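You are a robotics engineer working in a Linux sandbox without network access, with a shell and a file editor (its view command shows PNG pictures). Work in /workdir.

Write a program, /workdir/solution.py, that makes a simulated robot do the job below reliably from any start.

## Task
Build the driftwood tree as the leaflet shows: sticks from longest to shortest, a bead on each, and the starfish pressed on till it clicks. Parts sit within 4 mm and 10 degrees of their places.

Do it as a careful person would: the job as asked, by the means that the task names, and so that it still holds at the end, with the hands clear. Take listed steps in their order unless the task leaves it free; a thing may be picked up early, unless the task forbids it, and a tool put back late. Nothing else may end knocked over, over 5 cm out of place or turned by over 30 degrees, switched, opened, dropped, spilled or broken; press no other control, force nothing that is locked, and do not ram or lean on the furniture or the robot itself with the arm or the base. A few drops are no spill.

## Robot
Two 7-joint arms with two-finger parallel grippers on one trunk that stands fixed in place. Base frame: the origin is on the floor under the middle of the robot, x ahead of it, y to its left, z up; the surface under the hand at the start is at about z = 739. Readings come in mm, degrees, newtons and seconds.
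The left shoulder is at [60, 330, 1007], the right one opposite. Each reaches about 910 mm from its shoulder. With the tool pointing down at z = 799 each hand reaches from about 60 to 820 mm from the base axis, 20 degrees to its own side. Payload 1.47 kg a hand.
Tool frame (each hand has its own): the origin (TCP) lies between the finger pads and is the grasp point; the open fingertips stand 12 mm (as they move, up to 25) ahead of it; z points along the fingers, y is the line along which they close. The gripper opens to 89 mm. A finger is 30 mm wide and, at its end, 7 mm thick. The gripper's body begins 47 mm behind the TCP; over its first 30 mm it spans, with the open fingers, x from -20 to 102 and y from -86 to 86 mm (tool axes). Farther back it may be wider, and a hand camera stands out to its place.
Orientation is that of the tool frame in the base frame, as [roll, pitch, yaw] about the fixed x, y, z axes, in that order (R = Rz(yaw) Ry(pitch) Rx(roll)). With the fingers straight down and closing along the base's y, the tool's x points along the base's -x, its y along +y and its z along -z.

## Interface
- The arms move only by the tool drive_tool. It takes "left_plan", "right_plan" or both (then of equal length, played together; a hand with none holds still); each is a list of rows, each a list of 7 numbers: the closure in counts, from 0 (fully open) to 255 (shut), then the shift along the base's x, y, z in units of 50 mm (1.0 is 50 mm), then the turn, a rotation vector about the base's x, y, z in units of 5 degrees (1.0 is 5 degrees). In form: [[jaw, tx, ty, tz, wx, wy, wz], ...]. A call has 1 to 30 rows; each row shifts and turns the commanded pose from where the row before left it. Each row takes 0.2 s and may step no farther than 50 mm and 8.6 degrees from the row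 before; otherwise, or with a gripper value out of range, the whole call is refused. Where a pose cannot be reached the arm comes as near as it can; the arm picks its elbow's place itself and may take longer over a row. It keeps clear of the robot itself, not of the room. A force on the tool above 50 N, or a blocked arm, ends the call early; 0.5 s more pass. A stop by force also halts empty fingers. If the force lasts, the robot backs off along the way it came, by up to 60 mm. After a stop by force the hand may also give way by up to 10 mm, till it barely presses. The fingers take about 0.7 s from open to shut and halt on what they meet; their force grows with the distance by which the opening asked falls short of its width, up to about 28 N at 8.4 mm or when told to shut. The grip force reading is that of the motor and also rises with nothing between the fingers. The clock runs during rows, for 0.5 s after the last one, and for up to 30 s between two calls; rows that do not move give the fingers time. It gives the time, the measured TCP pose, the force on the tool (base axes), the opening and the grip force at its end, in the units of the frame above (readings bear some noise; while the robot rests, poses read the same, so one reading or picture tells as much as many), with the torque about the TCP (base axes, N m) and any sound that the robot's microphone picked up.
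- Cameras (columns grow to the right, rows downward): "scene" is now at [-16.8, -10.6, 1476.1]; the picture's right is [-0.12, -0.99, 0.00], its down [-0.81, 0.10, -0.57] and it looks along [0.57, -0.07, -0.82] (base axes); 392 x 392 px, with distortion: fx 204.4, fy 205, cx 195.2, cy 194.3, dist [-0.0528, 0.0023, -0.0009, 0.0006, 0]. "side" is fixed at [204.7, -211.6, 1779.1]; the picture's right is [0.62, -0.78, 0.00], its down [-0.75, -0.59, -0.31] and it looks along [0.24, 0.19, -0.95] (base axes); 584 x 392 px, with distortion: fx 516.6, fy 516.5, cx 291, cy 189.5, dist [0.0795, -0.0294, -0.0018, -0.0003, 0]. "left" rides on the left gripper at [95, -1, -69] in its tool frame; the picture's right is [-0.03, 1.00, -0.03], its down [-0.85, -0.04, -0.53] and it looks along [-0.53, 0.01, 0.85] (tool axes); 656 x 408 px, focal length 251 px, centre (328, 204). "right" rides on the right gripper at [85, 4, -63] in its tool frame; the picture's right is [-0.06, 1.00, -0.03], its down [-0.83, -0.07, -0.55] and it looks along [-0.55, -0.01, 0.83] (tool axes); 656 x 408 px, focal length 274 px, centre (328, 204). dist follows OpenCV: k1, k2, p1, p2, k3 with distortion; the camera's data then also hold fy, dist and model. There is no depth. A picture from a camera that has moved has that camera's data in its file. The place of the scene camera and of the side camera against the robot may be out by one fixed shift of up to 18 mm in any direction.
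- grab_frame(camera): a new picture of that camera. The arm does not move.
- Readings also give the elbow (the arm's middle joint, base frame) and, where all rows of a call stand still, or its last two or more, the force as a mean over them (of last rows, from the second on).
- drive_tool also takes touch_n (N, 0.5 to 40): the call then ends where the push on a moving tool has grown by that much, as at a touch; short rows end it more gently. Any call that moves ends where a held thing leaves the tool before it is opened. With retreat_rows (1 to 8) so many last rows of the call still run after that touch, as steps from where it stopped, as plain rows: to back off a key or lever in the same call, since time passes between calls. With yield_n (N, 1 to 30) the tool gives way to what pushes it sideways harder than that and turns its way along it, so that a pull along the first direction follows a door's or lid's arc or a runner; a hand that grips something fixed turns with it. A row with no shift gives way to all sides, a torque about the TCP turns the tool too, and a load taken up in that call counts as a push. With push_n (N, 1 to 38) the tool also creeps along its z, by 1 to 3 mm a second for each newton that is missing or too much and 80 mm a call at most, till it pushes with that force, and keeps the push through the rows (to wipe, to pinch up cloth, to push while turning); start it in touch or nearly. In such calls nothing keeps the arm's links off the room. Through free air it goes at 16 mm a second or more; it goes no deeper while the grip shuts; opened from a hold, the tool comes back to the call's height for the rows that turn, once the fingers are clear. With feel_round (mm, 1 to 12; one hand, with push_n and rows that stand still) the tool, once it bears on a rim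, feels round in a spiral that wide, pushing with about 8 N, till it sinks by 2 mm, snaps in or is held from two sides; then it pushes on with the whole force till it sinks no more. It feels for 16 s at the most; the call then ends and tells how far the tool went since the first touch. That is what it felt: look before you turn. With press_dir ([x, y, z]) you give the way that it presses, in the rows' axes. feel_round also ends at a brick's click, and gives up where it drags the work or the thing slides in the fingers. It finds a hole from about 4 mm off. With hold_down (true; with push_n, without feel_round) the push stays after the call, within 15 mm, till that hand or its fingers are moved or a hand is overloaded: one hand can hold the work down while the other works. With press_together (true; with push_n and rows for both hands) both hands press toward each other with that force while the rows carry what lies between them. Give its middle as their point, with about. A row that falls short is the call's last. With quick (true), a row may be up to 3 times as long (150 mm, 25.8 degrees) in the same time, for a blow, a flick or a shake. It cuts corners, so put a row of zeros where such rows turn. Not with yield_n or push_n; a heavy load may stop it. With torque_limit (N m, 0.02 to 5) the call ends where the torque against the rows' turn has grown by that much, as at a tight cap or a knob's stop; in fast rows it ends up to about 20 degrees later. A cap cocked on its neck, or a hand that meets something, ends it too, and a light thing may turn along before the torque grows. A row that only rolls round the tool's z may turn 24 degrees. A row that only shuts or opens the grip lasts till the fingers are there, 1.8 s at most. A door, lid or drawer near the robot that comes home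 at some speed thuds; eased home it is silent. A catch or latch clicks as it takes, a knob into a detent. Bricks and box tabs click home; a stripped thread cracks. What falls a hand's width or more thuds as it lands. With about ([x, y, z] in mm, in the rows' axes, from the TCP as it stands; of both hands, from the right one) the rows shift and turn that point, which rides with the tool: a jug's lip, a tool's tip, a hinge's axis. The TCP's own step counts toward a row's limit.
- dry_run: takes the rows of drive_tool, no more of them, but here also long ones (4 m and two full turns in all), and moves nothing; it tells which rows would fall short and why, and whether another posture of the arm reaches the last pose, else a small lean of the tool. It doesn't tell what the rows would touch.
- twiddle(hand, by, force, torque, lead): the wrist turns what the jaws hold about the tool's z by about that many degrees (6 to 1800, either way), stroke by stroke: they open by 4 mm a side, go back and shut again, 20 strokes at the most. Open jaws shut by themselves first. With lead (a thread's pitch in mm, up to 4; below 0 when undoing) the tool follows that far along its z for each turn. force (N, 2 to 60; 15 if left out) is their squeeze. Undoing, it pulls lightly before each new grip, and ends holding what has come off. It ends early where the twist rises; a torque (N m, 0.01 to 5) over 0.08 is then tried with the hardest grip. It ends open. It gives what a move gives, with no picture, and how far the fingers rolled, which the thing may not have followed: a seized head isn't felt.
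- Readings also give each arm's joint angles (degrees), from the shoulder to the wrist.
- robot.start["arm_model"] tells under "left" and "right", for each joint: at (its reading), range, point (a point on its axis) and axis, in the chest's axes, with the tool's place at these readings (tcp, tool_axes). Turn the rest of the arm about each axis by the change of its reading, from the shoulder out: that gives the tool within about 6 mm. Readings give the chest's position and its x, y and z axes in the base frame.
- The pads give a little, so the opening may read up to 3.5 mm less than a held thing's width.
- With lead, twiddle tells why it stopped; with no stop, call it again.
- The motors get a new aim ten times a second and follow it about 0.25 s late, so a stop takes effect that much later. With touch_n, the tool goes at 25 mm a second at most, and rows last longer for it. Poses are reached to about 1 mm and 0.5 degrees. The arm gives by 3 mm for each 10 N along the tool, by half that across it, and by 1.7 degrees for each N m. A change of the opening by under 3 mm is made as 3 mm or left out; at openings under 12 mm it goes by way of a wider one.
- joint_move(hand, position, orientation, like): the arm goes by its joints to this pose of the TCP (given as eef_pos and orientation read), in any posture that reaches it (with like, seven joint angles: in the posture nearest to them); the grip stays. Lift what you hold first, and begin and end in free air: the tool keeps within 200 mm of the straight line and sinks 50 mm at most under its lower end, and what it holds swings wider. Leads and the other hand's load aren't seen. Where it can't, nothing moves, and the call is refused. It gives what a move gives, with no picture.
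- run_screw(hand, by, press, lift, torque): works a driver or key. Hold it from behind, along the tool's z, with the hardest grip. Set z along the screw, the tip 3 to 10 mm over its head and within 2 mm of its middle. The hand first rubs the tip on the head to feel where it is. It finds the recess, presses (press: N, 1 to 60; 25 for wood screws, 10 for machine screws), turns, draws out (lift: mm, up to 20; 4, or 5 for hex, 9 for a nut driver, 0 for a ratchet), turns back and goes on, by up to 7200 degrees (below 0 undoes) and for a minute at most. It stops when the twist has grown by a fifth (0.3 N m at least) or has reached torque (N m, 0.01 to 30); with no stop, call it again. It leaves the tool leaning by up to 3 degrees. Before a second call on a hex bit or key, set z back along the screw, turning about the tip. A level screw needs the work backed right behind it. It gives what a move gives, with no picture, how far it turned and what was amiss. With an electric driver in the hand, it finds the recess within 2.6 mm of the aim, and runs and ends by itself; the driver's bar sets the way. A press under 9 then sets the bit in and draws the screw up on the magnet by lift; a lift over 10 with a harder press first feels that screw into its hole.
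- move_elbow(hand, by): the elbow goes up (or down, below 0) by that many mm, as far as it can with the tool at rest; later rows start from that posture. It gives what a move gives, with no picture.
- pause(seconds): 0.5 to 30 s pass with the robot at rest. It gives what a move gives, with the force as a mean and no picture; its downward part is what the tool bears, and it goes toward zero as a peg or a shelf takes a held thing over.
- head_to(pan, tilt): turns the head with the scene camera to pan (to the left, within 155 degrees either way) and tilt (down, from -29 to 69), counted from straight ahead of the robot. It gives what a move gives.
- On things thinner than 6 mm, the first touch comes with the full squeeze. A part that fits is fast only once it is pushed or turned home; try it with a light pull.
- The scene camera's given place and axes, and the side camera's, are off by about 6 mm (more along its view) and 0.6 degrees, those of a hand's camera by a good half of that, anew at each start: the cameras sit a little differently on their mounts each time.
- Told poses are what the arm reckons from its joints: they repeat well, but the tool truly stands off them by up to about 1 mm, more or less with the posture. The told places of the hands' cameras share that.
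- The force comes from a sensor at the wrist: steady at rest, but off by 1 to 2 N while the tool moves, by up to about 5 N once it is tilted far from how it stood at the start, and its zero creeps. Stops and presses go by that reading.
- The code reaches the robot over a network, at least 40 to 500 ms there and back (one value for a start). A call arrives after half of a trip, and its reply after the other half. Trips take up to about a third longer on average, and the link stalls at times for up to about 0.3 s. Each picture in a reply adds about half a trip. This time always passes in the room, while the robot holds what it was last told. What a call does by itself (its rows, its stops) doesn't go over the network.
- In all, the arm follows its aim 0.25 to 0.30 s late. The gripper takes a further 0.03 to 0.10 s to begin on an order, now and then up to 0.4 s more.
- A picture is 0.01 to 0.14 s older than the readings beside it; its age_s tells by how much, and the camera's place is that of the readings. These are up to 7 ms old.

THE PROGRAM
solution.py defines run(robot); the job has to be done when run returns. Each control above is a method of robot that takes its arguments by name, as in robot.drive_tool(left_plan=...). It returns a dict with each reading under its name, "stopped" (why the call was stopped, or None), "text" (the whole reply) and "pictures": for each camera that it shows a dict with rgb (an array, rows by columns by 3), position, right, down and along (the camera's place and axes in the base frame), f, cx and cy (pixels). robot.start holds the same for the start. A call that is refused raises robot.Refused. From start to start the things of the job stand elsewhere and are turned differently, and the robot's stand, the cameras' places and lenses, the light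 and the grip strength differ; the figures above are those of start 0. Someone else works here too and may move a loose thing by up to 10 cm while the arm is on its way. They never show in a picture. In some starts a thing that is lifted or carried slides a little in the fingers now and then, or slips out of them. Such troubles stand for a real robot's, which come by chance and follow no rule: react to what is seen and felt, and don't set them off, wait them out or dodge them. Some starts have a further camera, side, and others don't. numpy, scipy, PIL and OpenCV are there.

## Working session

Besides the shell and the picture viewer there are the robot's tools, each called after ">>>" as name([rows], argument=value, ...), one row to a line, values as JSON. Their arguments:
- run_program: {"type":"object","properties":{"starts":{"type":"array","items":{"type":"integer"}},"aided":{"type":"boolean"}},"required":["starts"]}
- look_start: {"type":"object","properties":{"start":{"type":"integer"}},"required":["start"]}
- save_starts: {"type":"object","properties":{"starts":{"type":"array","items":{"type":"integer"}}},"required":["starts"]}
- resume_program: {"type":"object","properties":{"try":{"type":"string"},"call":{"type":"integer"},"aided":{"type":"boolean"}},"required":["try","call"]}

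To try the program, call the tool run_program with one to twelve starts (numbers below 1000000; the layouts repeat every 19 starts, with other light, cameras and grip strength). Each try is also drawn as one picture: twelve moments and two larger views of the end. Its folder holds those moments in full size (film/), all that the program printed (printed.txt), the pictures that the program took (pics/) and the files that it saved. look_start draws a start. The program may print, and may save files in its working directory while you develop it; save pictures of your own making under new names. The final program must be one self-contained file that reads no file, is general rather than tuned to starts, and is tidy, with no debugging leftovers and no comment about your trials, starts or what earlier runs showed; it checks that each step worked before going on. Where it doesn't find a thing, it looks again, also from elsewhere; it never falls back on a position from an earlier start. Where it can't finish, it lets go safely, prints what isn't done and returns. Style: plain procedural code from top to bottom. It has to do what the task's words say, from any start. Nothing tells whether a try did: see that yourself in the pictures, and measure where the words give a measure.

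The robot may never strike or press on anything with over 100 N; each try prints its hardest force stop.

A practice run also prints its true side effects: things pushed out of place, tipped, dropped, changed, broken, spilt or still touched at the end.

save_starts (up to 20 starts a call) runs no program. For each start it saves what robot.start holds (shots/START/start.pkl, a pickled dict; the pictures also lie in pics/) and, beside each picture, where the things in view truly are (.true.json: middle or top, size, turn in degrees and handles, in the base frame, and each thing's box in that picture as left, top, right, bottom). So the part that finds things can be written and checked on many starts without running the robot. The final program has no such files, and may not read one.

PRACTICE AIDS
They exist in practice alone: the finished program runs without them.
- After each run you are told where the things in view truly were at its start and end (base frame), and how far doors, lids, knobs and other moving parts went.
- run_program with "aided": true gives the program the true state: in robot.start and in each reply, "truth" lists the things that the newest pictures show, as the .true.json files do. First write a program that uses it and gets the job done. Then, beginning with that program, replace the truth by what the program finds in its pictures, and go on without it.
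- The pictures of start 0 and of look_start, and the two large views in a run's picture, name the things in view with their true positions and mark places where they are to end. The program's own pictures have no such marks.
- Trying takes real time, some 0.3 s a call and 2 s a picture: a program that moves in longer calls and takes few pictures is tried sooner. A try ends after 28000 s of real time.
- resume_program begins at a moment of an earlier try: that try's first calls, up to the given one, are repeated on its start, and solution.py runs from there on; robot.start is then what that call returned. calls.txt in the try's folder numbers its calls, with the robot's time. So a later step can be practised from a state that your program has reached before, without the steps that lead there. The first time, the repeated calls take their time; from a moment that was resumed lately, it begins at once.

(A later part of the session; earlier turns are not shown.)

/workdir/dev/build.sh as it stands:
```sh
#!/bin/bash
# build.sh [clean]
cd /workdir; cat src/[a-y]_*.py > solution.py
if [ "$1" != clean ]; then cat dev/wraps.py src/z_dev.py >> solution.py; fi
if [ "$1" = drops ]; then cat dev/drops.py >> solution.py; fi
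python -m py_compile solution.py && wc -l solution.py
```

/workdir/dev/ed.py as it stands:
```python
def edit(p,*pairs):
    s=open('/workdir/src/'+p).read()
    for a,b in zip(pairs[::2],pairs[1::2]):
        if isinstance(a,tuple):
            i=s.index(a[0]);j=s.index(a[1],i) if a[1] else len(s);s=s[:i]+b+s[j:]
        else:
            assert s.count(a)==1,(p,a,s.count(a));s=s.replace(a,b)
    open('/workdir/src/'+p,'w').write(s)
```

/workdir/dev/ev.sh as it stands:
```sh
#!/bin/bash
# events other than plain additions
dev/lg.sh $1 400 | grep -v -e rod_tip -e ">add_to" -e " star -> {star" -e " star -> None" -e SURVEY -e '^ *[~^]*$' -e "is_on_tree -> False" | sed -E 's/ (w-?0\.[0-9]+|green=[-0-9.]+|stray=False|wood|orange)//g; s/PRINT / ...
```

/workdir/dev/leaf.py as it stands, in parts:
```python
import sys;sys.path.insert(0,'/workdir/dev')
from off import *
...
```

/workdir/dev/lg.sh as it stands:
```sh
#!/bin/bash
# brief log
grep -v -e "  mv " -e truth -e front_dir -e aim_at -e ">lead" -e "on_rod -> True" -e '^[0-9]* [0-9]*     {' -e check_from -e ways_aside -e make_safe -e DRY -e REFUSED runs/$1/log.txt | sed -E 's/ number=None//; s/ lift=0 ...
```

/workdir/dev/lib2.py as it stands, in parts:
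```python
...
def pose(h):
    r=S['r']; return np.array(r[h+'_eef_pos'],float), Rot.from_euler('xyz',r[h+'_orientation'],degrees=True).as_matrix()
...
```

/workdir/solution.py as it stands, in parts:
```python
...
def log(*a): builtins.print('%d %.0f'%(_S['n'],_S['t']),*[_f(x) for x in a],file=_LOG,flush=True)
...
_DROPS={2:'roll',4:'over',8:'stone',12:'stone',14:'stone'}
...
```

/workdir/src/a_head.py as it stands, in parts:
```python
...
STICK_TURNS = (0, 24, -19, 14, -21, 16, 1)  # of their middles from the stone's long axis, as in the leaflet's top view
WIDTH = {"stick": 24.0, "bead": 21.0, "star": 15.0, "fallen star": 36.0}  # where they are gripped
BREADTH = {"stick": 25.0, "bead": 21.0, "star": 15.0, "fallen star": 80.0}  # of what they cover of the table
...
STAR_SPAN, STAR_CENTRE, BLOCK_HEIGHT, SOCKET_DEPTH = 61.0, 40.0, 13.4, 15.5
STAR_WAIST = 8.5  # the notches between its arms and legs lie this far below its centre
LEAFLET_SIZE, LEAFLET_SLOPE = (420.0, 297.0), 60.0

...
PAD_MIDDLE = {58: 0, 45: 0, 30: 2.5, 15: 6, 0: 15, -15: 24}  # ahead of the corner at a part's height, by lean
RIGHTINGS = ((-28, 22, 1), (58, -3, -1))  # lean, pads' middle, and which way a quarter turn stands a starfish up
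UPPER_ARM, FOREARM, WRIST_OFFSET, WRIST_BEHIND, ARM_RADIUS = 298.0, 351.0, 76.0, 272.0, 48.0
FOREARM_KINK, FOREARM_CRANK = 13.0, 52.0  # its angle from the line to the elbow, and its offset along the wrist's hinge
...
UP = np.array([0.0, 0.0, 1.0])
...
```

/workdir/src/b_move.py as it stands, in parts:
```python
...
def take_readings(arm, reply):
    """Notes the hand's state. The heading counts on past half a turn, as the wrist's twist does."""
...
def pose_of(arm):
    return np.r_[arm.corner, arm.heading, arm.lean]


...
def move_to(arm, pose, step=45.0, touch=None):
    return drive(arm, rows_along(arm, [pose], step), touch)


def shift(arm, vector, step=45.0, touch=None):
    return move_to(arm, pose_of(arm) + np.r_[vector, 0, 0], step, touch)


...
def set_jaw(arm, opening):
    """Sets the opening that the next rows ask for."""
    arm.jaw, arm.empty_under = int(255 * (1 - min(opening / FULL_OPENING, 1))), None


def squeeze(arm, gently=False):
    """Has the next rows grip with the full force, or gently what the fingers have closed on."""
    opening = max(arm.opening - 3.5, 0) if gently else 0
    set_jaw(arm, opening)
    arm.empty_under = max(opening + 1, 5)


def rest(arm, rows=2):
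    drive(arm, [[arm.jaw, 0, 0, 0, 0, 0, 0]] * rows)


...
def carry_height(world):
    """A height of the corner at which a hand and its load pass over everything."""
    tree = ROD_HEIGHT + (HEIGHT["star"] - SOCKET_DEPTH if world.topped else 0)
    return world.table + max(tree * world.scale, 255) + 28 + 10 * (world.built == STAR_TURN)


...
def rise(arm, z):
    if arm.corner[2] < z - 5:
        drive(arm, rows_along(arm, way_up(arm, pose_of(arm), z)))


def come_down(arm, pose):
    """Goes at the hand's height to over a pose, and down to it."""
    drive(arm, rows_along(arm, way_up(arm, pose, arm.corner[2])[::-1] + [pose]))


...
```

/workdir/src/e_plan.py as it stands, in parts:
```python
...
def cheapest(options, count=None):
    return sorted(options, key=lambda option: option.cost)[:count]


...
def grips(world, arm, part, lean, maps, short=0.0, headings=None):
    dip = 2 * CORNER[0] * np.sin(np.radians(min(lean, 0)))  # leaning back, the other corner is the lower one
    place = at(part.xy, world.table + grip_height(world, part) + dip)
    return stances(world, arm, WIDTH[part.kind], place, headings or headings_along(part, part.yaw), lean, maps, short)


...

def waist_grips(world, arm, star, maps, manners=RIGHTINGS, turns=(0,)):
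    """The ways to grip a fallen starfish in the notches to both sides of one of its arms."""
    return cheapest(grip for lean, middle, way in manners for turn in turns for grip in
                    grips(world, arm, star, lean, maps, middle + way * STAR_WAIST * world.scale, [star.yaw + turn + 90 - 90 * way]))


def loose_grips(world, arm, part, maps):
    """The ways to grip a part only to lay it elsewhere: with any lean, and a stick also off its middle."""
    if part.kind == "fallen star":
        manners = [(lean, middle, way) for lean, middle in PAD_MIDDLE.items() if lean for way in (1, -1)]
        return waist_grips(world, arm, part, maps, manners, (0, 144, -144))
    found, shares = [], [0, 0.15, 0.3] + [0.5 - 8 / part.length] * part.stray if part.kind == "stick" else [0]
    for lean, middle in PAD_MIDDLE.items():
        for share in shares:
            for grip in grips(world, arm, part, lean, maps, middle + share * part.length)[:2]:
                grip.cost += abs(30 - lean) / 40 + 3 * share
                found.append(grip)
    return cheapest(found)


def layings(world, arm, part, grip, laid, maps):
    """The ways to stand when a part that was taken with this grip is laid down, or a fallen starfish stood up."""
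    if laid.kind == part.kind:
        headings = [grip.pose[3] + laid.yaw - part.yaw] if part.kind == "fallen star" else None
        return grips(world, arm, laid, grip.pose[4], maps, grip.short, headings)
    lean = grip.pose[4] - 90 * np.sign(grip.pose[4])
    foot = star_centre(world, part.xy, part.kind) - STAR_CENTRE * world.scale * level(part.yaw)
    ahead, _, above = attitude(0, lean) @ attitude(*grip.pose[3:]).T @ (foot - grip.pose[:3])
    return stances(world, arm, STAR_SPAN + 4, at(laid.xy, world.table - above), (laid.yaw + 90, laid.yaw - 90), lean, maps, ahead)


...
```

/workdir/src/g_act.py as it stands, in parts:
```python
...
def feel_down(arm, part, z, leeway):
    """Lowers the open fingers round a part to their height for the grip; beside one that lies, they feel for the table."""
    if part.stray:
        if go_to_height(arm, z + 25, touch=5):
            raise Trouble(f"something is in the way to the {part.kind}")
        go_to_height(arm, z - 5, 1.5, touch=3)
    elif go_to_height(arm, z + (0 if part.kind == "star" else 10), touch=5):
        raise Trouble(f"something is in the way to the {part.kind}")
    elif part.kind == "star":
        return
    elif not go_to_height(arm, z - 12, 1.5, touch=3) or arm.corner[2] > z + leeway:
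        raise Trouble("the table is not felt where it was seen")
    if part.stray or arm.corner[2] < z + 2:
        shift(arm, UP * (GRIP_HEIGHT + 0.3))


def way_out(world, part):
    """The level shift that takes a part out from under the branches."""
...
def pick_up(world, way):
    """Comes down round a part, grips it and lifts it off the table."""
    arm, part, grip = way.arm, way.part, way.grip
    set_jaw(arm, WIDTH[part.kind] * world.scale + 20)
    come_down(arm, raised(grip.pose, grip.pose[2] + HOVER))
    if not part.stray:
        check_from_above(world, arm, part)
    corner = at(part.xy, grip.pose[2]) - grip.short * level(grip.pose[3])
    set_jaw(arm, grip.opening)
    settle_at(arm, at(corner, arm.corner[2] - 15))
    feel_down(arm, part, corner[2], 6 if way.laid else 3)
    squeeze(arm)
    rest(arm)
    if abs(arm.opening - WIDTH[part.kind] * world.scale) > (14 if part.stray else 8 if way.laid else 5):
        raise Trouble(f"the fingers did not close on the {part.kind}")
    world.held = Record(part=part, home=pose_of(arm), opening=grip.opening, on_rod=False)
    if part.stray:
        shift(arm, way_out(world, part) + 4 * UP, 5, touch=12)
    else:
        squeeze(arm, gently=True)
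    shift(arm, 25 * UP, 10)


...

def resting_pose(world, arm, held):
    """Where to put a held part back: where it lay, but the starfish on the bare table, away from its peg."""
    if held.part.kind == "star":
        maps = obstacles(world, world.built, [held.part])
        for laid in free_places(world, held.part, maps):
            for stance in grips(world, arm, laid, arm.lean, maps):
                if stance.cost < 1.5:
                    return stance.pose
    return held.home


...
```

```bash
cd /workdir && dev/lr.sh 032_start22 79 82 100; dev/lr.sh 032_start22 141 144 100; grep -c "passed its limit" runs/032_start22/log.txt; dev/lr.sh 032_start22 277 291 90; cat > /tmp/e.py <<'E'
import sys;sys.path.insert(0,'/workdir/dev')
from ed import edit
import re
edit('a_head.py','"fallen star": 36.0','"fallen star": 40.0',
('STAR_WAIST =','LEAFLET_SIZE, L'),'STAR_TOES = 25.5  # the tips of its two legs lie this far below its centre\n',
('RIGHTINGS =','UPPER_ARM, F'),'RIGHTING_LEAN = 60  # with which a fallen starfish is gripped, to be stood up by a quarter turn of the hand\n')
edit('b_move.py',('def squeeze','def rest'),'''def squeeze(arm, opening=0.0):
    """Has the next rows grip a part: with the full force, or more gently if the opening is just under its width."""
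    set_jaw(arm, opening)
    arm.empty_under = max(opening + 1, 5)


''')
edit('e_plan.py',('def waist_grips','def loose_grips'),'''def righting_grips(world, arm, star, maps):
    """The ways to grip a fallen starfish by the tips of its legs, its socket pointing ahead."""
    return grips(world, arm, star, RIGHTING_LEAN, maps, -STAR_TOES * world.scale - 1.5, [star.yaw + 180])


''',
('        manners = [','    found, shares'),'''        return cheapest(grip for lean, middle in PAD_MIDDLE.items() for turn, way in ((0, 1), (180, -1)) for grip in
                        grips(world, arm, part, lean, maps, middle + way * STAR_TOES * world.scale,
                              [part.yaw + turn + other_arm for other_arm in (0, 144, -144)]))
''')
p='/workdir/src/e_plan.py';s=open(p).read().replace('waist_grips','righting_grips').replace('grip.pose[4] - 90 * np.sign(grip.pose[4])','RIGHTING_LEAN - 90');open(p,'w').write(s)
edit('g_act.py',
'''    set_jaw(arm, WIDTH[part.kind] * world.scale + 20)
''','''    width = WIDTH[part.kind] * world.scale
    set_jaw(arm, width + 20)
''',
'''    squeeze(arm)
    rest(arm)
    if abs(arm.opening - WIDTH[part.kind] * world.scale) >''','''    squeeze(arm, width - 8 if part.kind == "fallen star" else 0)
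    rest(arm)
    if abs(arm.opening - width) >''',
('    if part.stray:\n        shift(arm, way_out','    shift(arm, 25 * UP, 10)'),'''    squeeze(arm, arm.opening - 3.5)
    if part.stray:
        shift(arm, way_out(world, part) + 4 * UP, 5, touch=12)
''')
E
python /tmp/e.py; cat > dev/staronly.py <<'E'

# ---- dev only: the starfish alone, made to fall several times
_DROPS.clear();_N=[3]
_fs2=first_survey
def first_survey(w,a):
    _fs2(w,a);w.built=14
_pk2=pick_up
def pick_up(w,way):
    _pk2(w,way);arm=way.arm
    if way.laid: log('GOT',arm.opening/w.scale);return
    if not _N[0]: return
    _N[0]-=1;p=resting_pose(w,arm,w.held);rise(arm,carry_height(w));come_down(arm,p+[0,0,22,0,0]);move_to(arm,pose_of(arm)+[0,0,0,0,(24,-26,-30)[_N[0]]])
    take_readings(arm,arm.robot.drive_tool(**{arm.name+'_plan':[[0,0,0,0,0,0,0]]*2+[[0,0,0,.5,0,0,0]]*3}));log('DROP');rest(arm)
E
dev/build.sh drops; cat dev/staronly.py >> solution.py
```

```text
79 133 mv l [315.4 113.9 772.6] -48 F (0.2 0.3 -0.1) w 50.8 {'stops so far': '1 the hardest at 50 N'
80 138 mv l [315.7 113.6 743.2] -48 F (0.2 0.3 0.1) w 50.8 {'stops so far': '1 the hardest at 50 N'}
81 138 mv l [315.7 113.7 744.0] -48 F (0.3 0.3 0.1) w 50.8 {'stops so far': '1 the hardest at 50 N'}
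82 140 mv l [318.5 114.5 750.9] -48 F (1.7 1.5 2.7) w 22.0 stopped in row 1 (left hand): the force o
82 140 PRINT Setback: a move was stopped: stopped in row 1 (left hand): the force on the tool passed
82 140 >make_safe 
141 238 mv r [337.5 99.6 779.9] 137 F (-0.3 0.5 0.6) w 43.7 {'stops so far': '2 the hardest at 76 N'
142 243 mv r [337.5 100.2 750.4] 137 F (-0.7 0.2 1.5) w 43.7 {'stops so far': '2 the hardest at 76 N
143 244 mv r [337.3 100.0 751.2] 137 F (-0.2 0.6 0.3) w 43.7 {'stops so far': '2 the hardest at 76 N
144 246 mv r [337.5 104.0 759.8] 137 F (-1.0 1.9 5.9) w 22.0 stopped in row 2 (right hand): the forc
144 246 PRINT Setback: a move was stopped: stopped in row 2 (right hand): the force on the tool pass
144 246 >make_safe 
5
277 469 mv l [474.7 71.2 1129.7] -45 F (0.2 0.7 -0.2) w 88.7 {'stops so far': '3 the harde
279 470 mv l [473.8 71.4 1066.2] -45 F (0.3 0.5 -0.5) w 0.0 {'stops so far': '3 the hardes
280 471 mv l [473.9 71.7 1066.5] -45 F (0.1 0.6 -0.3) w 0.0 {'stops so far': '3 the hardes
281 475 mv l [474.5 70.9 1048.8] -45 F (0.0 0.8 0.7) w 0.0 TOUCH15 {'stops so far': '3 the
282 476 mv l [474.1 71.2 1048.6] -45 F (0.6 0.1 4.2) w 0.0 {'stops so far': '3 the hardest
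283 477 mv l [474.3 71.6 1048.2] -45 F (-0.2 0.1 7.3) w 0.0 {'stops so far': '3 the hardes
284 478 mv l [474.2 71.8 1048.1] -45 F (0.5 0.2 10.0) w 0.0 {'stops so far': '3 the hardes
285 479 mv l [474.3 71.7 1047.9] -45 F (0.0 0.6 14.1) w 0.0 {'stops so far': '3 the hardes
286 480 mv l [474.3 71.4 1047.1] -45 F (0.3 0.4 15.1) w 0.0 {'heard': 'snap' 'stops so far
287 480 mv l [474.0 71.6 1047.2] -45 F (2.3 -0.5 8.4) w 0.0 {'stops so far': '3 the hardes
288 481 mv l [473.3 71.5 1047.7] -45 F (2.2 -0.4 5.9) w 0.0 {'stops so far': '3 the hardes
289 482 mv l [473.4 71.8 1047.6] -45 F (0.6 -0.6 2.9) w 0.0 {'stops so far': '3 the hardes
290 483 mv l [473.2 71.9 1047.8] -45 F (0.0 0.3 0.7) w 0.0 {'stops so far': '3 the hardest
290 483 press_home -> True 
291 484 mv l [472.7 72.5 1129.9] -45 F (0.1 0.4 -0.5) w 0.0 {'stops so far': '3 the hardes
291 484 >make_safe 
1607 solution.py
```

>>> run_program(starts=[22,25], aided=true)

```text
start 22: the program ran to its end; ended at 480 s after 263 calls; force stops 0; side effects: none; picture: runs/033_start22/film.png
truly, at the start (base frame, mm): stone tree base middle [485.0, 62.0, 867.0], turned -79.0 degrees; driftwood stick middle [448.0, 260.0, 751.0], turned -67.0 degrees; sea glass bead middle [365.0, -135.0, 749.0], turned 126.0 degrees; driftwood stick middle [298.0, 220.0, 751.0], turned -76.0 degrees; sea glass bead middle [343.0, 12.0, 749.0], turned -63.0 degrees; driftwood stick middle [581.0, -144.0, 751.0], turned 107.0 degrees; sea glass bead middle [317.0, -105.0, 749.0], turned -34.0 degrees; driftwood stick middle [566.0, 283.0, 751.0], turned 107.0 degrees; sea glass bead middle [245.0, 107.0, 749.0], turned -61.0 degrees; driftwood stick middle [372.0, 181.0, 751.0], turned -84.0 degrees; sea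 glass bead middle [431.0, -167.0, 749.0], turned -44.0 degrees; driftwood stick middle [502.0, -81.0, 751.0], turned 93.0 degrees; sea glass bead middle [333.0, 57.0, 749.0], turned 14.0 degrees; driftwood stick middle [517.0, 293.0, 751.0], turned -86.0 degrees; sea glass bead middle [368.0, -54.0, 749.0], turned -95.0 degrees; starfish topper middle [519.0, -195.0, 792.0], turned -157.0 degrees
truly, at the end (base frame, mm): stone tree base middle [485.0, 62.0, 867.0], turned -79.0 degrees; driftwood stick middle [448.0, 260.0, 751.0], turned -67.0 degrees; sea glass bead middle [365.0, -135.0, 749.0], turned 126.0 degrees; driftwood stick middle [298.0, 220.0, 751.0], turned -76.0 degrees; sea glass bead middle [343.0, 12.0, 749.0], turned -63.0 degrees; driftwood stick middle [585.0, -160.0, 751.0], turned 102.0 degrees; sea glass bead middle [317.0, -105.0, 749.0], turned -34.0 degrees; driftwood stick middle [566.0, 283.0, 751.0], turned 107.0 degrees; sea glass bead middle [245.0, 107.0, 749.0], turned -61.0 degrees; driftwood stick middle [372.0, 181.0, 751.0], turned -84.0 degrees; sea glass bead middle [431.0, -168.0, 749.0], turned -45.0 degrees; driftwood stick middle [380.0, -200.0, 751.0], turned -43.0 degrees; sea glass bead middle [333.0, 57.0, 749.0], turned 14.0 degrees; driftwood stick middle [517.0, 293.0, 751.0], turned -86.0 degrees; sea glass bead middle [368.0, -54.0, 749.0], turned -95.0 degrees; starfish topper middle [485.0, 62.0, 1013.0], turned -80.0 degrees

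start 25: the program ran to its end; ended at 407 s after 266 calls; force stops 0; side effects: none; picture: runs/033_start25/film.png
truly, at the start (base frame, mm): stone tree base middle [483.0, 0.0, 860.0], turned -122.0 degrees; driftwood stick middle [388.0, 280.0, 744.0], turned 84.0 degrees; sea glass bead middle [305.0, -255.0, 741.0], turned -110.0 degrees; driftwood stick middle [584.0, 139.0, 744.0], turned 68.0 degrees; sea glass bead middle [350.0, -75.0, 741.0], turned 108.0 degrees; driftwood stick middle [519.0, 239.0, 744.0], turned 63.0 degrees; sea glass bead middle [461.0, -282.0, 741.0], turned 140.0 degrees; driftwood stick middle [594.0, -75.0, 744.0], turned -96.0 degrees; sea glass bead middle [324.0, -172.0, 741.0], turned 28.0 degrees; driftwood stick middle [448.0, 204.0, 744.0], turned -88.0 degrees; sea glass bead middle [411.0, -144.0, 741.0], turned 47.0 degrees; driftwood stick middle [332.0, 260.0, 744.0], turned -79.0 degrees; sea glass bead middle [361.0, 139.0, 741.0], turned -63.0 degrees; driftwood stick middle [511.0, -163.0, 744.0], turned 104.0 degrees; sea glass bead middle [335.0, 38.0, 741.0], turned -178.0 degrees; starfish topper middle [577.0, -250.0, 785.0], turned 19.0 degrees
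truly, at the end (base frame, mm): stone tree base middle [483.0, 0.0, 860.0], turned -122.0 degrees; driftwood stick middle [388.0, 280.0, 744.0], turned 84.0 degrees; sea glass bead middle [305.0, -255.0, 741.0], turned -110.0 degrees; driftwood stick middle [584.0, 139.0, 744.0], turned 68.0 degrees; sea glass bead middle [339.0, 80.0, 741.0], turned 94.0 degrees; driftwood stick middle [519.0, 239.0, 744.0], turned 63.0 degrees; sea glass bead middle [461.0, -282.0, 741.0], turned 140.0 degrees; driftwood stick middle [640.0, -299.0, 744.0], turned -180.0 degrees; sea glass bead middle [324.0, -172.0, 741.0], turned 28.0 degrees; driftwood stick middle [448.0, 204.0, 744.0], turned -88.0 degrees; sea glass bead middle [299.0, -138.0, 741.0], turned 107.0 degrees; driftwood stick middle [332.0, 260.0, 744.0], turned -79.0 degrees; sea glass bead middle [361.0, 139.0, 741.0], turned -63.0 degrees; driftwood stick middle [398.0, 61.0, 744.0], turned 29.0 degrees; sea glass bead middle [335.0, 38.0, 741.0], turned -178.0 degrees; starfish topper middle [460.0, -100.0, 743.0], turned -136.0 degrees
```

```bash
cd /workdir && for s in 22 25; do dev/ev.sh 033_start$s 190 44 | sed -E 's/ (stray=True|number=0|match=[0-9.]+)//g; s/fallen star/F/' | cut -c1-150; echo; done
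```

```text
37 64 DROP
38 66 Setback: the fingers are empty.
44 74 star -> {F [479 -38] yaw=70} 
46 78 >lay_aside {right {[502 -79] yaw=89 stick number=5} {c3.64 [502 -104 746 89 45] sh24 o38} {c1.5 [362 -182 746 -45 45] sh24 o40} c11}
55 92 GOT 22
68 124 >lay_aside {right {F [479 -38] yaw=70} {c2.34 [478 -40 754 -109 -15] sh-1.86 o56} {c0.35 [441 -100 754 -30 -15] sh-1.86 o56} c8.03}
76 142 GOT 39
86 162 star -> {F [440 -100] yaw=149} 
89 170 >lay_aside {left {F [440 -100] yaw=149} {c0.1 [464 -114 746 -30 60] sh-27 o56} {c0.73 [424 -15 758 -135 -30] sh6.4 o81} c7.13}
98 186 GOT 39
121 230 DROP
122 231 Setback: the fingers are empty.
128 241 star -> {F [539 -46] yaw=275} 
131 248 >lay_aside {right {F [539 -46] yaw=275} {c2.51 [540 -48 754 -48 -15] sh-1.86 o54} {c1.41 [440 -81 754 -84 -15] sh-1.86 o56} c9.9}
139 264 GOT 39
149 285 star -> {F [440 -80] yaw=240} 
151 290 >lay_aside {right {F [440 -80] yaw=240} {c0.62 [454 -56 746 60 60] sh-27 o56} {c1.11 [425 -63 758 150 -30] sh6.4 o81} c9.83}
160 309 GOT 39
183 349 DROP
184 351 Setback: the fingers are empty.
190 358 star -> {F [460 -134] yaw=210} 
192 362 >lay_aside {right {F [460 -134] yaw=210} {c0.0 [477 -124 746 30 15] sh-19 o56} {c0.16 [439 -100 746 0.0 15] sh-19 o56} c6.1}
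200 377 GOT 39
210 392 star -> {F [420 -98] yaw=180} 
213 402 >lay_aside {left {F [420 -98] yaw=180} {c0.76 [447 -98 746 0.1 60] sh-27 o56} {c2.06 [403 -14 758 -120 -30] sh6.4 o79} c10}
222 420 GOT 39
262 480 The tree is built.
262 480 JUDGE 7:-1/z+1 loose ((drift (448 260 751)) (sea g (365 -135 749)) (drift (298 220 751)) (sea g (343 12 749)) (drift (585 -160 751)) (sea g (3
262 480 END real 312 cpu 27

38 61 DROP
39 63 Setback: the fingers are empty.
45 71 Setback: the next part is not in sight.
62 91 star -> {F [457 -97] yaw=133} 
64 105 >lay_aside {left {[410 -145] yaw=35 bead white} {c1.82 [418 -132 737 -120 0.0] sh15 o37} {c0.06 [292 -127 737 -60 0.0] sh15 o37} c7.34}
72 116 GOT 22
85 139 >lay_aside {right {[510 -163] yaw=-71 stick number=6} {c1.31 [511 -165 737 108 30] sh2.5 o40} {c0.08 [397 58 737 30 30] sh2.5 o40} c7.74}
93 151 GOT 24
105 178 >lay_aside {right {[349 -74] yaw=79 bead white} {c0.66 [348 -76 737 75 30] sh2.5 o37} {c0.02 [338 77 737 60 30] sh2.5 o37} c6.33}
114 190 GOT 22
126 209 >lay_aside {right {[592 -75] yaw=81 stick number=3} {c0.64 [592 -77 737 82 30] sh2.5 o40} {c0.0 [637 -300 737 -0.0 30] sh2.5 o40} c6.77}
135 222 GOT 23
145 239 Setback: no hand can get at the next F.
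162 259 star -> {F [457 -97] yaw=134} 
162 259 Setback: no hand can get at the next F.
179 283 star -> {F [457 -97] yaw=133} 
179 283 Setback: no hand can get at the next F.
196 307 star -> {F [457 -97] yaw=134} 
196 307 Setback: no hand can get at the next F.
213 331 star -> {F [457 -97] yaw=134} 
213 331 Setback: no hand can get at the next F.
230 355 star -> {F [457 -97] yaw=134} 
230 355 Setback: no hand can get at the next F.
247 378 star -> {F [457 -97] yaw=134} 
247 378 Setback: no hand can get at the next F.
264 402 star -> {F [457 -97] yaw=134} 
264 402 Setback: no hand can get at the next F.
265 407 Not done: 0 sticks 0 beads and the starfish are not on the tree.
265 407 JUDGE loose ((drift (388 280 744)) (sea g (305 -255 741)) (drift (584 139 744)) (sea g (339 80 741)) (drift (519 239 744)) (sea g (461 -282 74
265 407 END real 299 cpu 52
```

```bash
cd /workdir && ls && wc -l src/*.py && cat dev/build.sh
```

```text
__pycache__
dev
pics
runs
shots
solution.py
src
src_bak3
src_bak4
start0
view
worlds
  121 src/a_head.py
  189 src/b_move.py
  104 src/c_pics.py
  299 src/d_find.py
  319 src/e_plan.py
  141 src/f_look.py
  242 src/g_act.py
   92 src/h_run.py
   76 src/z_dev.py
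 1583 total
#!/bin/bash
# build.sh [clean]
cd /workdir; cat src/[a-y]_*.py > solution.py
if [ "$1" != clean ]; then cat dev/wraps.py src/z_dev.py >> solution.py; fi
if [ "$1" = drops ]; then cat dev/drops.py >> solution.py; fi
python -m py_compile solution.py && wc -l solution.py
```

```bash
cd /workdir && cat src/a_head.py src/b_move.py src/c_pics.py
```

```text
"""Builds the driftwood tree: sticks and beads threaded on the rod, the starfish pressed on top.

Lengths are in mm, angles in degrees. A hand's pose is given by the place of the lower corner of
its fingertips, its heading (the level direction in which the fingers lean) and its lean from
straight down. A part is pinched with that corner at its hole; with the hand leaning well over,
the rod passes clear of the gripper and its camera, so the part is led right down to its seat.
"""
from functools import lru_cache
from types import SimpleNamespace as Record

import cv2
import numpy as np
from scipy import ndimage, optimize
from scipy.spatial.transform import Rotation

# The kit at its nominal size; the size of the kit at hand is measured.
PART_COUNT = 15  # seven sticks, each with its bead, and the starfish
STAR_TURN = PART_COUNT - 1
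STICK_LENGTHS = np.linspace(200, 57, 7)
STICK_TURNS = (0, 24, -19, 14, -21, 16, 1)  # of their middles from the stone's long axis, as in the leaflet's top view
WIDTH = {"stick": 24.0, "bead": 21.0, "star": 15.0, "fallen star": 40.0}  # where they are gripped
BREADTH = {"stick": 25.0, "bead": 21.0, "star": 15.0, "fallen star": 80.0}  # of what they cover of the table
HEIGHT = {"stick": 16.0, "bead": 11.4, "star": 71.0, "fallen star": 15.0}
STONE_SIZE, STONE_HEIGHT = np.array([126.0, 108.0]), 38.0
ROD_RADIUS, ROD_HEIGHT, HOLE_RADIUS = 3.0, 247.0, 3.6
STAR_SPAN, STAR_CENTRE, BLOCK_HEIGHT, SOCKET_DEPTH = 61.0, 40.0, 13.4, 15.5
STAR_TOES = 25.5  # the tips of its two legs lie this far below its centre
LEAFLET_SIZE, LEAFLET_SLOPE = (420.0, 297.0), 60.0

# The robot.
HANDS = ("left", "right")
SIDE = {"left": 1, "right": -1}
CORNER = np.array([-15.0, 0.0, 25.0])  # of the fingertips, in the tool frame
FINGERTIPS = np.array([[15.0, 51.8, 11.4], [15.0, -51.8, 11.4]])  # their outer corners on the camera's side, when open
FULL_OPENING = 88.8
GRIP_HEIGHT = 1.2  # of that corner over the underside of a held stick or bead
STAR_GRIP_HEIGHT = 15.5  # and over that of the starfish's socket, clear of the peg of its block
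HOVER = 80.0  # height over its grip from which a part is looked at once more
PAD_MIDDLE = {58: 0, 45: 0, 30: 2.5, 15: 6, 0: 15, -15: 24}  # ahead of the corner at a part's height, by lean
RIGHTING_LEAN = 60  # with which a fallen starfish is gripped, to be stood up by a quarter turn of the hand
UPPER_ARM, FOREARM, WRIST_OFFSET, WRIST_BEHIND, ARM_RADIUS = 298.0, 351.0, 76.0, 272.0, 48.0
FOREARM_KINK, FOREARM_CRANK = 13.0, 52.0  # its angle from the line to the elbow, and its offset along the wrist's hinge
REACH = 615.0  # from the shoulder to the wrist, with some to spare
SURVEY_POSES = ((400, 230, -120, 22), (430, 70, -60, 42), (560, 230, 0, 32), (380, 330, 50, 32))  # left hand's
UP = np.array([0.0, 0.0, 1.0])
CIRCLE = np.array([[np.cos(angle), np.sin(angle), 0.0] for angle in np.radians(np.arange(0, 360, 15))])

# The part of the room that is mapped: lowest x and y, and extent.
AREA_ORIGIN, AREA_SIZE = np.array([150.0, -580.0]), (760, 1200)
CELL = 2  # of the height maps
CLUTTER_HEIGHT = 45.0  # taken for things that are not of the kit
TABLE_MARGIN = 30.0  # nothing is laid down this near to its edge

# Grades of room round a hand, tightest first: the opening over the part's width, the margins
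# for the fingers, the hand and the arm, and what the grade adds to the cost of a way.
CLEARANCES = ((5, (-4, 0, 4), 40), (6, (-2, 0, 8), 25), (7, (0, 2, 8), 14), (8, (2, 4, 18), 3.5),
              (14, (2, 8, 18), 1.5), (16, (8, 18, 30), 0))
ELBOW_ROOM = 110.0  # parts this near to one that cannot be gripped are cleared away
DETOUR_COST = 5.0  # of laying a part down and taking it anew


class Trouble(Exception):
    """A step did not go as it should."""


def without(records, record):
    return [other for other in records if other is not record]


def changed(record, **changes):
    return Record(**{**vars(record), **changes})


# ---------------------------------------------------------------- geometry

def level(angle):
    """The level unit vector at this angle from the base's x axis."""
    return np.array([np.cos(np.radians(angle)), np.sin(np.radians(angle)), 0.0])


def bearing(vector):
    return np.degrees(np.arctan2(vector[1], vector[0]))


def wrap(angle, period=360.0):
    return (angle + period / 2) % period - period / 2


def at(xy, z):
    return np.array([xy[0], xy[1], z])


def apart(a, b):
    """Level distance between two places."""
    return np.hypot(a[0] - b[0], a[1] - b[1])


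def attitude(heading, lean):
    return Rotation.from_euler("ZY", [heading, -lean], degrees=True).as_matrix() @ np.diag([1.0, -1, -1])


def disc(diameter):
    size = int(diameter) | 1
    return cv2.getStructuringElement(cv2.MORPH_ELLIPSE, (size, size))


def on_map(cells, places):
    """What a map of the room holds at these places; 0 outside it."""
    indices = (np.reshape(places[..., :2], (-1, 2)) - AREA_ORIGIN) / CELL
    return ndimage.map_coordinates(cells, indices.T, order=0).reshape(places.shape[:-1])


def outline(points):
    """Middle, direction, length and mean width of a patch of points, one for each square mm."""
    middle = points.mean(0)
    axis = np.linalg.eigh(np.cov(points.T))[1][:, 1]
    length = np.ptp((points - middle) @ axis)
    return Record(xy=middle, yaw=wrap(bearing(axis), 180), length=length, width=len(points) / length,
                  breadth=np.ptp((points - middle) @ [-axis[1], axis[0]]))


# ---------------------------------------------------------------- moving a hand

def make_arm(robot, name):
    start = robot.start
    last_joint = start[name + "_joint angles"][6]
    arm = Record(robot=robot, name=name, jaw=0, empty_under=None, parked=False, heading=SIDE[name] * last_joint,
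                 mount=np.zeros(6), table_colour=np.zeros(4, np.float32),
                 shoulder=np.array(start["chest position"]) + start["arm_model"][name]["point"][0])
    take_readings(arm, start)
    arm.eye = (np.array(start["pictures"][name]["position"]) - arm.tcp) @ arm.axes
    return arm


def take_readings(arm, reply):
    """Notes the hand's state. The heading counts on past half a turn, as the wrist's twist does."""
    arm.tcp = np.array(reply[arm.name + "_eef_pos"], float)
    arm.axes = Rotation.from_euler("xyz", reply[arm.name + "_orientation"], degrees=True).as_matrix()
    arm.corner = arm.tcp + arm.axes @ CORNER
    arm.heading += wrap(bearing(arm.axes[:, 0]) - arm.heading)
    arm.lean = np.degrees(np.arcsin(arm.axes[2, 0]))
    arm.force = np.array(reply.get(arm.name + "_mean force", reply[arm.name + "_contact_force"]), float)
    arm.opening = reply[arm.name + "_gripper_width"]
    arm.heard = str(reply.get("heard") or "")


def pose_of(arm):
    return np.r_[arm.corner, arm.heading, arm.lean]


def pose_for(arm, corner, heading, lean):
    """A pose as five numbers, its heading taken the way round that twists the wrist least."""
    outward = bearing(corner - arm.shoulder)
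    return np.r_[corner, outward + wrap(heading - outward), lean]


def rows_between(start, goal, jaw, step, turn):
    count = int(max(1, np.ceil(np.linalg.norm((goal - start)[:3]) / step), np.ceil(np.hypot(*(goal - start)[3:]) / turn)))
    poses = np.linspace(start, goal, count + 1)
    axes = np.array([attitude(*pose[3:]) for pose in poses])
    shifts = np.diff(poses[:, :3] - axes @ CORNER, axis=0)
    turns = Rotation.from_matrix(axes[1:] @ axes[:-1].transpose(0, 2, 1)).as_rotvec(degrees=True)
    return np.c_[np.full(count, jaw), shifts / 50, turns / 5].tolist()


def drive(arm, rows, touch=None):
    """Plays rows; tells whether a touch of that force, if one is given, ended them."""
    arm.parked = False
    options = {"touch_n": touch} if touch else {}
    for first in range(0, len(rows), 30):
        try:
            reply = arm.robot.drive_tool(**{arm.name + "_plan": rows[first:first + 30]}, **options)
        except arm.robot.Refused as refusal:
            raise Trouble(f"a move was refused: {refusal}")
        take_readings(arm, reply)
        if arm.empty_under and arm.opening < arm.empty_under or "left the tool" in (reply["stopped"] or ""):
            raise Trouble("the fingers are empty")
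        if any("out of reach" in key for key in reply):
            raise Trouble("the arm fell short of a pose")
        if reply["stopped"] and not touch:
            raise Trouble(f"a move was stopped: {reply['stopped']}")
        if reply["stopped"]:
            return True
    return False


def rows_along(arm, poses, step=45.0, turn=8.0):
    return [row for start, goal in zip([pose_of(arm)] + poses, poses) for row in rows_between(start, goal, arm.jaw, step, turn)]


def move_to(arm, pose, step=45.0, touch=None):
    return drive(arm, rows_along(arm, [pose], step), touch)


def shift(arm, vector, step=45.0, touch=None):
    return move_to(arm, pose_of(arm) + np.r_[vector, 0, 0], step, touch)


def go_to_height(arm, z, step=45.0, touch=None):
    return shift(arm, UP * (z - arm.corner[2]), step, touch)


def settle_at(arm, corner):
    """Brings the corner to a place nearby, and takes out what the arm misses it by."""
    shift(arm, corner - arm.corner, 30)
    if apart(corner, arm.corner) > 0.7:
        shift(arm, (corner - arm.corner) * 0.6)


def set_jaw(arm, opening):
    """Sets the opening that the next rows ask for."""
    arm.jaw, arm.empty_under = int(255 * (1 - min(opening / FULL_OPENING, 1))), None


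def squeeze(arm, opening=0.0):
    """Has the next rows grip a part: with the full force, or more gently if the opening is just under its width."""
    set_jaw(arm, opening)
    arm.empty_under = max(opening + 1, 5)


def rest(arm, rows=2):
    drive(arm, [[arm.jaw, 0, 0, 0, 0, 0, 0]] * rows)


def can_reach(arm, poses):
    rows = rows_along(arm, poses, 400, 36)
    try:
        reply = arm.robot.dry_run(**{arm.name + "_plan": rows[:30]})
    except arm.robot.Refused:
        return False
    return not any("fall short" in key for key in reply)


def carry_height(world):
    """A height of the corner at which a hand and its load pass over everything."""
    tree = ROD_HEIGHT + (HEIGHT["star"] - SOCKET_DEPTH if world.topped else 0)
    return world.table + max(tree * world.scale, 255) + 28 + 10 * (world.built == STAR_TURN)


def swing_height(world):
    """The same for a move by the joints, in which the hand may sag."""
    return carry_height(world) + 40


def raised(pose, z):
    return np.r_[pose[:2], z, pose[3:]]


def wrist_of(pose):
    return pose[:3] - attitude(*pose[3:]) @ [CORNER[0], 0, WRIST_BEHIND]


def too_far(arm, pose):
    x, y, z = (arm.shoulder - wrist_of(pose)) @ attitude(*pose[3:])
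    return np.hypot(np.hypot(x, y) - WRIST_OFFSET, z) > REACH


def over(arm, pose, z):
    """The pose at the height z over this one, drawn toward the shoulder as far as the arm's length demands."""
    pose = raised(pose, z)
    while too_far(arm, pose) and apart(wrist_of(pose), arm.shoulder) > 300:
        pose[:3] += 5 * level(bearing(arm.shoulder - wrist_of(pose)))
    return pose


def way_up(arm, pose, z):
    return [over(arm, pose, height) for height in np.linspace(pose[2], z, 4)[1:]]


def rise(arm, z):
    if arm.corner[2] < z - 5:
        drive(arm, rows_along(arm, way_up(arm, pose_of(arm), z)))


def come_down(arm, pose):
    """Goes at the hand's height to over a pose, and down to it."""
    drive(arm, rows_along(arm, way_up(arm, pose, arm.corner[2])[::-1] + [pose]))


def swing_to(world, arm, pose):
    """Takes an empty hand to a pose high up, with the arm unwound and its elbow up; tells whether it got there."""
    rise(arm, swing_height(world))
    axes, side = attitude(*pose[3:]), SIDE[arm.name]
    outward = bearing(wrist_of(pose) - arm.shoulder)
    try:
        reply = arm.robot.joint_move(hand=arm.name, position=(pose[:3] - axes @ CORNER).tolist(),
                                     orientation=Rotation.from_matrix(axes).as_euler("xyz", degrees=True).tolist(),
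                                     like=[-side * outward, -15, 0, 125, 0, 65 - pose[4], side * (pose[3] - outward)])
    except arm.robot.Refused:
        return can_reach(arm, [pose]) and not move_to(arm, pose)
    arm.parked, arm.heading = False, pose[3]
    take_readings(arm, reply)
    if reply["stopped"]:
        raise Trouble(f"a move was stopped: {reply['stopped']}")
    return True


def park(world, arm):
    for x, y in ((400, 470), (480, 420), (420, 330)):
        arm.parked = arm.parked or swing_to(world, arm, np.array([x, SIDE[arm.name] * y, swing_height(world), 0, 28]))
    if not arm.parked:
        raise Trouble("an arm does not get out of the way")


def make_room_for(world, arm):
    for other in world.arms.values():
        if other is not arm:
            park(world, other)


# ---------------------------------------------------------------- pictures

def make_view(arm, picture):
    """A hand camera's picture as channels warm (red over blue), green and light, all logarithmic
    and counted from the table's colour, and a fourth that is 1 where no finger is in the way."""
    red, green, blue = np.log(cv2.GaussianBlur(picture["rgb"].astype(np.float32), (0, 0), 0.6) + 6).transpose(2, 0, 1)
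    view = Record(
        arm=arm, tcp=arm.tcp, axes=arm.axes, corner=arm.corner, heading=arm.heading,
        told_place=np.array(picture["position"], float),
        told_axes=np.array([picture["right"], picture["down"], picture["along"]], float).T,
        lens=np.array([[picture["f"], 0, picture["cx"] - 0.5], [0, picture["f"], picture["cy"] - 0.5], [0, 0, 1]]),
        image=np.dstack([red - blue, green - (red + blue) / 2, (red + green + blue) / 3, np.ones_like(red)]))
    clear = np.ones(red.shape, np.uint8)
    for side in (1, -1):
        inner = arm.opening / 2
        finger = [(x, side * y, z) for x in (-16, 16) for y, z in
                  ((inner, 25), (inner + 9, 25), (inner, -20), (inner + 22, -10), (10, -50), (inner + 45, -50))]
        pixels = project(view, arm.tcp + np.array(finger) @ arm.axes.T)
        cv2.fillConvexPoly(clear, cv2.convexHull(np.int32(pixels)), 0)
    view.image[..., 3] = cv2.erode(clear, disc(15), borderValue=1)
    return view


def camera(view):
    """Place and axes of a view's camera, with the correction found for its mount."""
    mount = view.arm.mount
    return (view.told_place + view.told_axes @ mount[:3],
            view.told_axes @ Rotation.from_rotvec(mount[3:], degrees=True).as_matrix())


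def project(view, points):
    place, axes = camera(view)
    seen = (points - place) @ axes @ view.lens.T
    return seen[..., :2] / np.maximum(seen[..., 2:], 1.0)


def on_level(view, pixels, z):
    """Where the rays through these pixels meet the level z."""
    place, axes = camera(view)
    rays = np.insert(pixels, 2, 1.0, axis=-1) @ np.linalg.inv(view.lens).T @ axes.T
    return place + rays * ((z - place[2]) / rays[..., 2])[..., None]


def sample(view, points):
    """The view's channels at these points of the room; all 0 outside the picture."""
    pixels = project(view, points).astype(np.float32)
    rows = pixels.reshape(-1, pixels.shape[-2], 2)
    values = cv2.remap(view.image, rows, None, cv2.INTER_LINEAR).reshape(*pixels.shape[:-1], 4)
    inside = ((pixels >= 0) & (pixels <= np.array(view.image.shape[1::-1]) - 1)).all(-1)
    return (values - view.arm.table_colour) * inside[..., None]


def lattice(origin, size, z, step=1.0):
    """Points on the level z, rows along x and columns along y."""
    x, y = np.mgrid[0:size[0]:step, 0:size[1]:step].astype(np.float32)
    return np.dstack([x + origin[0], y + origin[1], np.full_like(x, z)])


def learn_table_colour(arm, views, table):
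    """The commonest colour in the middle of the work area, as this arm's camera sees it."""
    arm.table_colour = np.zeros(4, np.float32)
    values = np.vstack([sample(view, lattice((380, -220), (240, 480), table, 4)).reshape(-1, 4) for view in views])
    values = values[values[:, 3] > 0.5]
    colour = np.median(values, 0)
    for _ in range(4):
        colour = np.median(values[np.hypot(*(values - colour)[:, :2].T) < 0.12], 0)
    arm.table_colour[:3] = colour[:3]


def tints(values):
    """How green, blue and pale (wood, stone, white) samples are; 1 is about half way from the table."""
    warm, green, light = values[..., 0], values[..., 1], values[..., 2]
    return {"green": green / 0.25, "blue": -warm / 0.3,
            "white": (warm + 0.25 * np.clip(light, 0, 1) - np.clip(green - 0.1, 0, 1)) / 0.28}


def patches(mask, thinnest):
    """The connected patches of a mask, thin links cut, as arrays of (row, column)."""
    mask = mask.astype(np.uint8)
    gaps, count = ndimage.label(mask == 0)
    mask[(np.bincount(gaps.ravel(), minlength=count + 1) < 150)[gaps]] = 1
    labels, _ = ndimage.label(cv2.morphologyEx(mask, cv2.MORPH_OPEN, disc(thinnest)))
    return [np.argwhere(labels[box] == number + 1) + [box[0].start, box[1].start]
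            for number, box in enumerate(ndimage.find_objects(labels))]


def convex_hull(mask):
    hull = np.zeros(mask.shape, np.uint8)
    return cv2.fillConvexPoly(hull, cv2.convexHull(cv2.findNonZero(np.uint8(mask))), 1) if mask.any() else hull


def surroundings(values, cells, reach):
    """The samples on a band round a patch, up to reach away from it."""
    low = cells.min(0) - reach
    mask = np.zeros(np.ptp(cells, axis=0) + 2 * reach + 1, np.uint8)
    mask[tuple((cells - low).T)] = 1
    band = np.argwhere(cv2.dilate(mask, disc(2 * reach)) > cv2.dilate(mask, disc(2 * reach - 4))) + low
    return values[tuple(np.clip(band, 0, np.array(values.shape[:2]) - 1).T)]


def is_table(values):
    return (np.hypot(values[..., 0], values[..., 1] * 1.3) < 0.19) & (values[..., 3] > 0.5)
```

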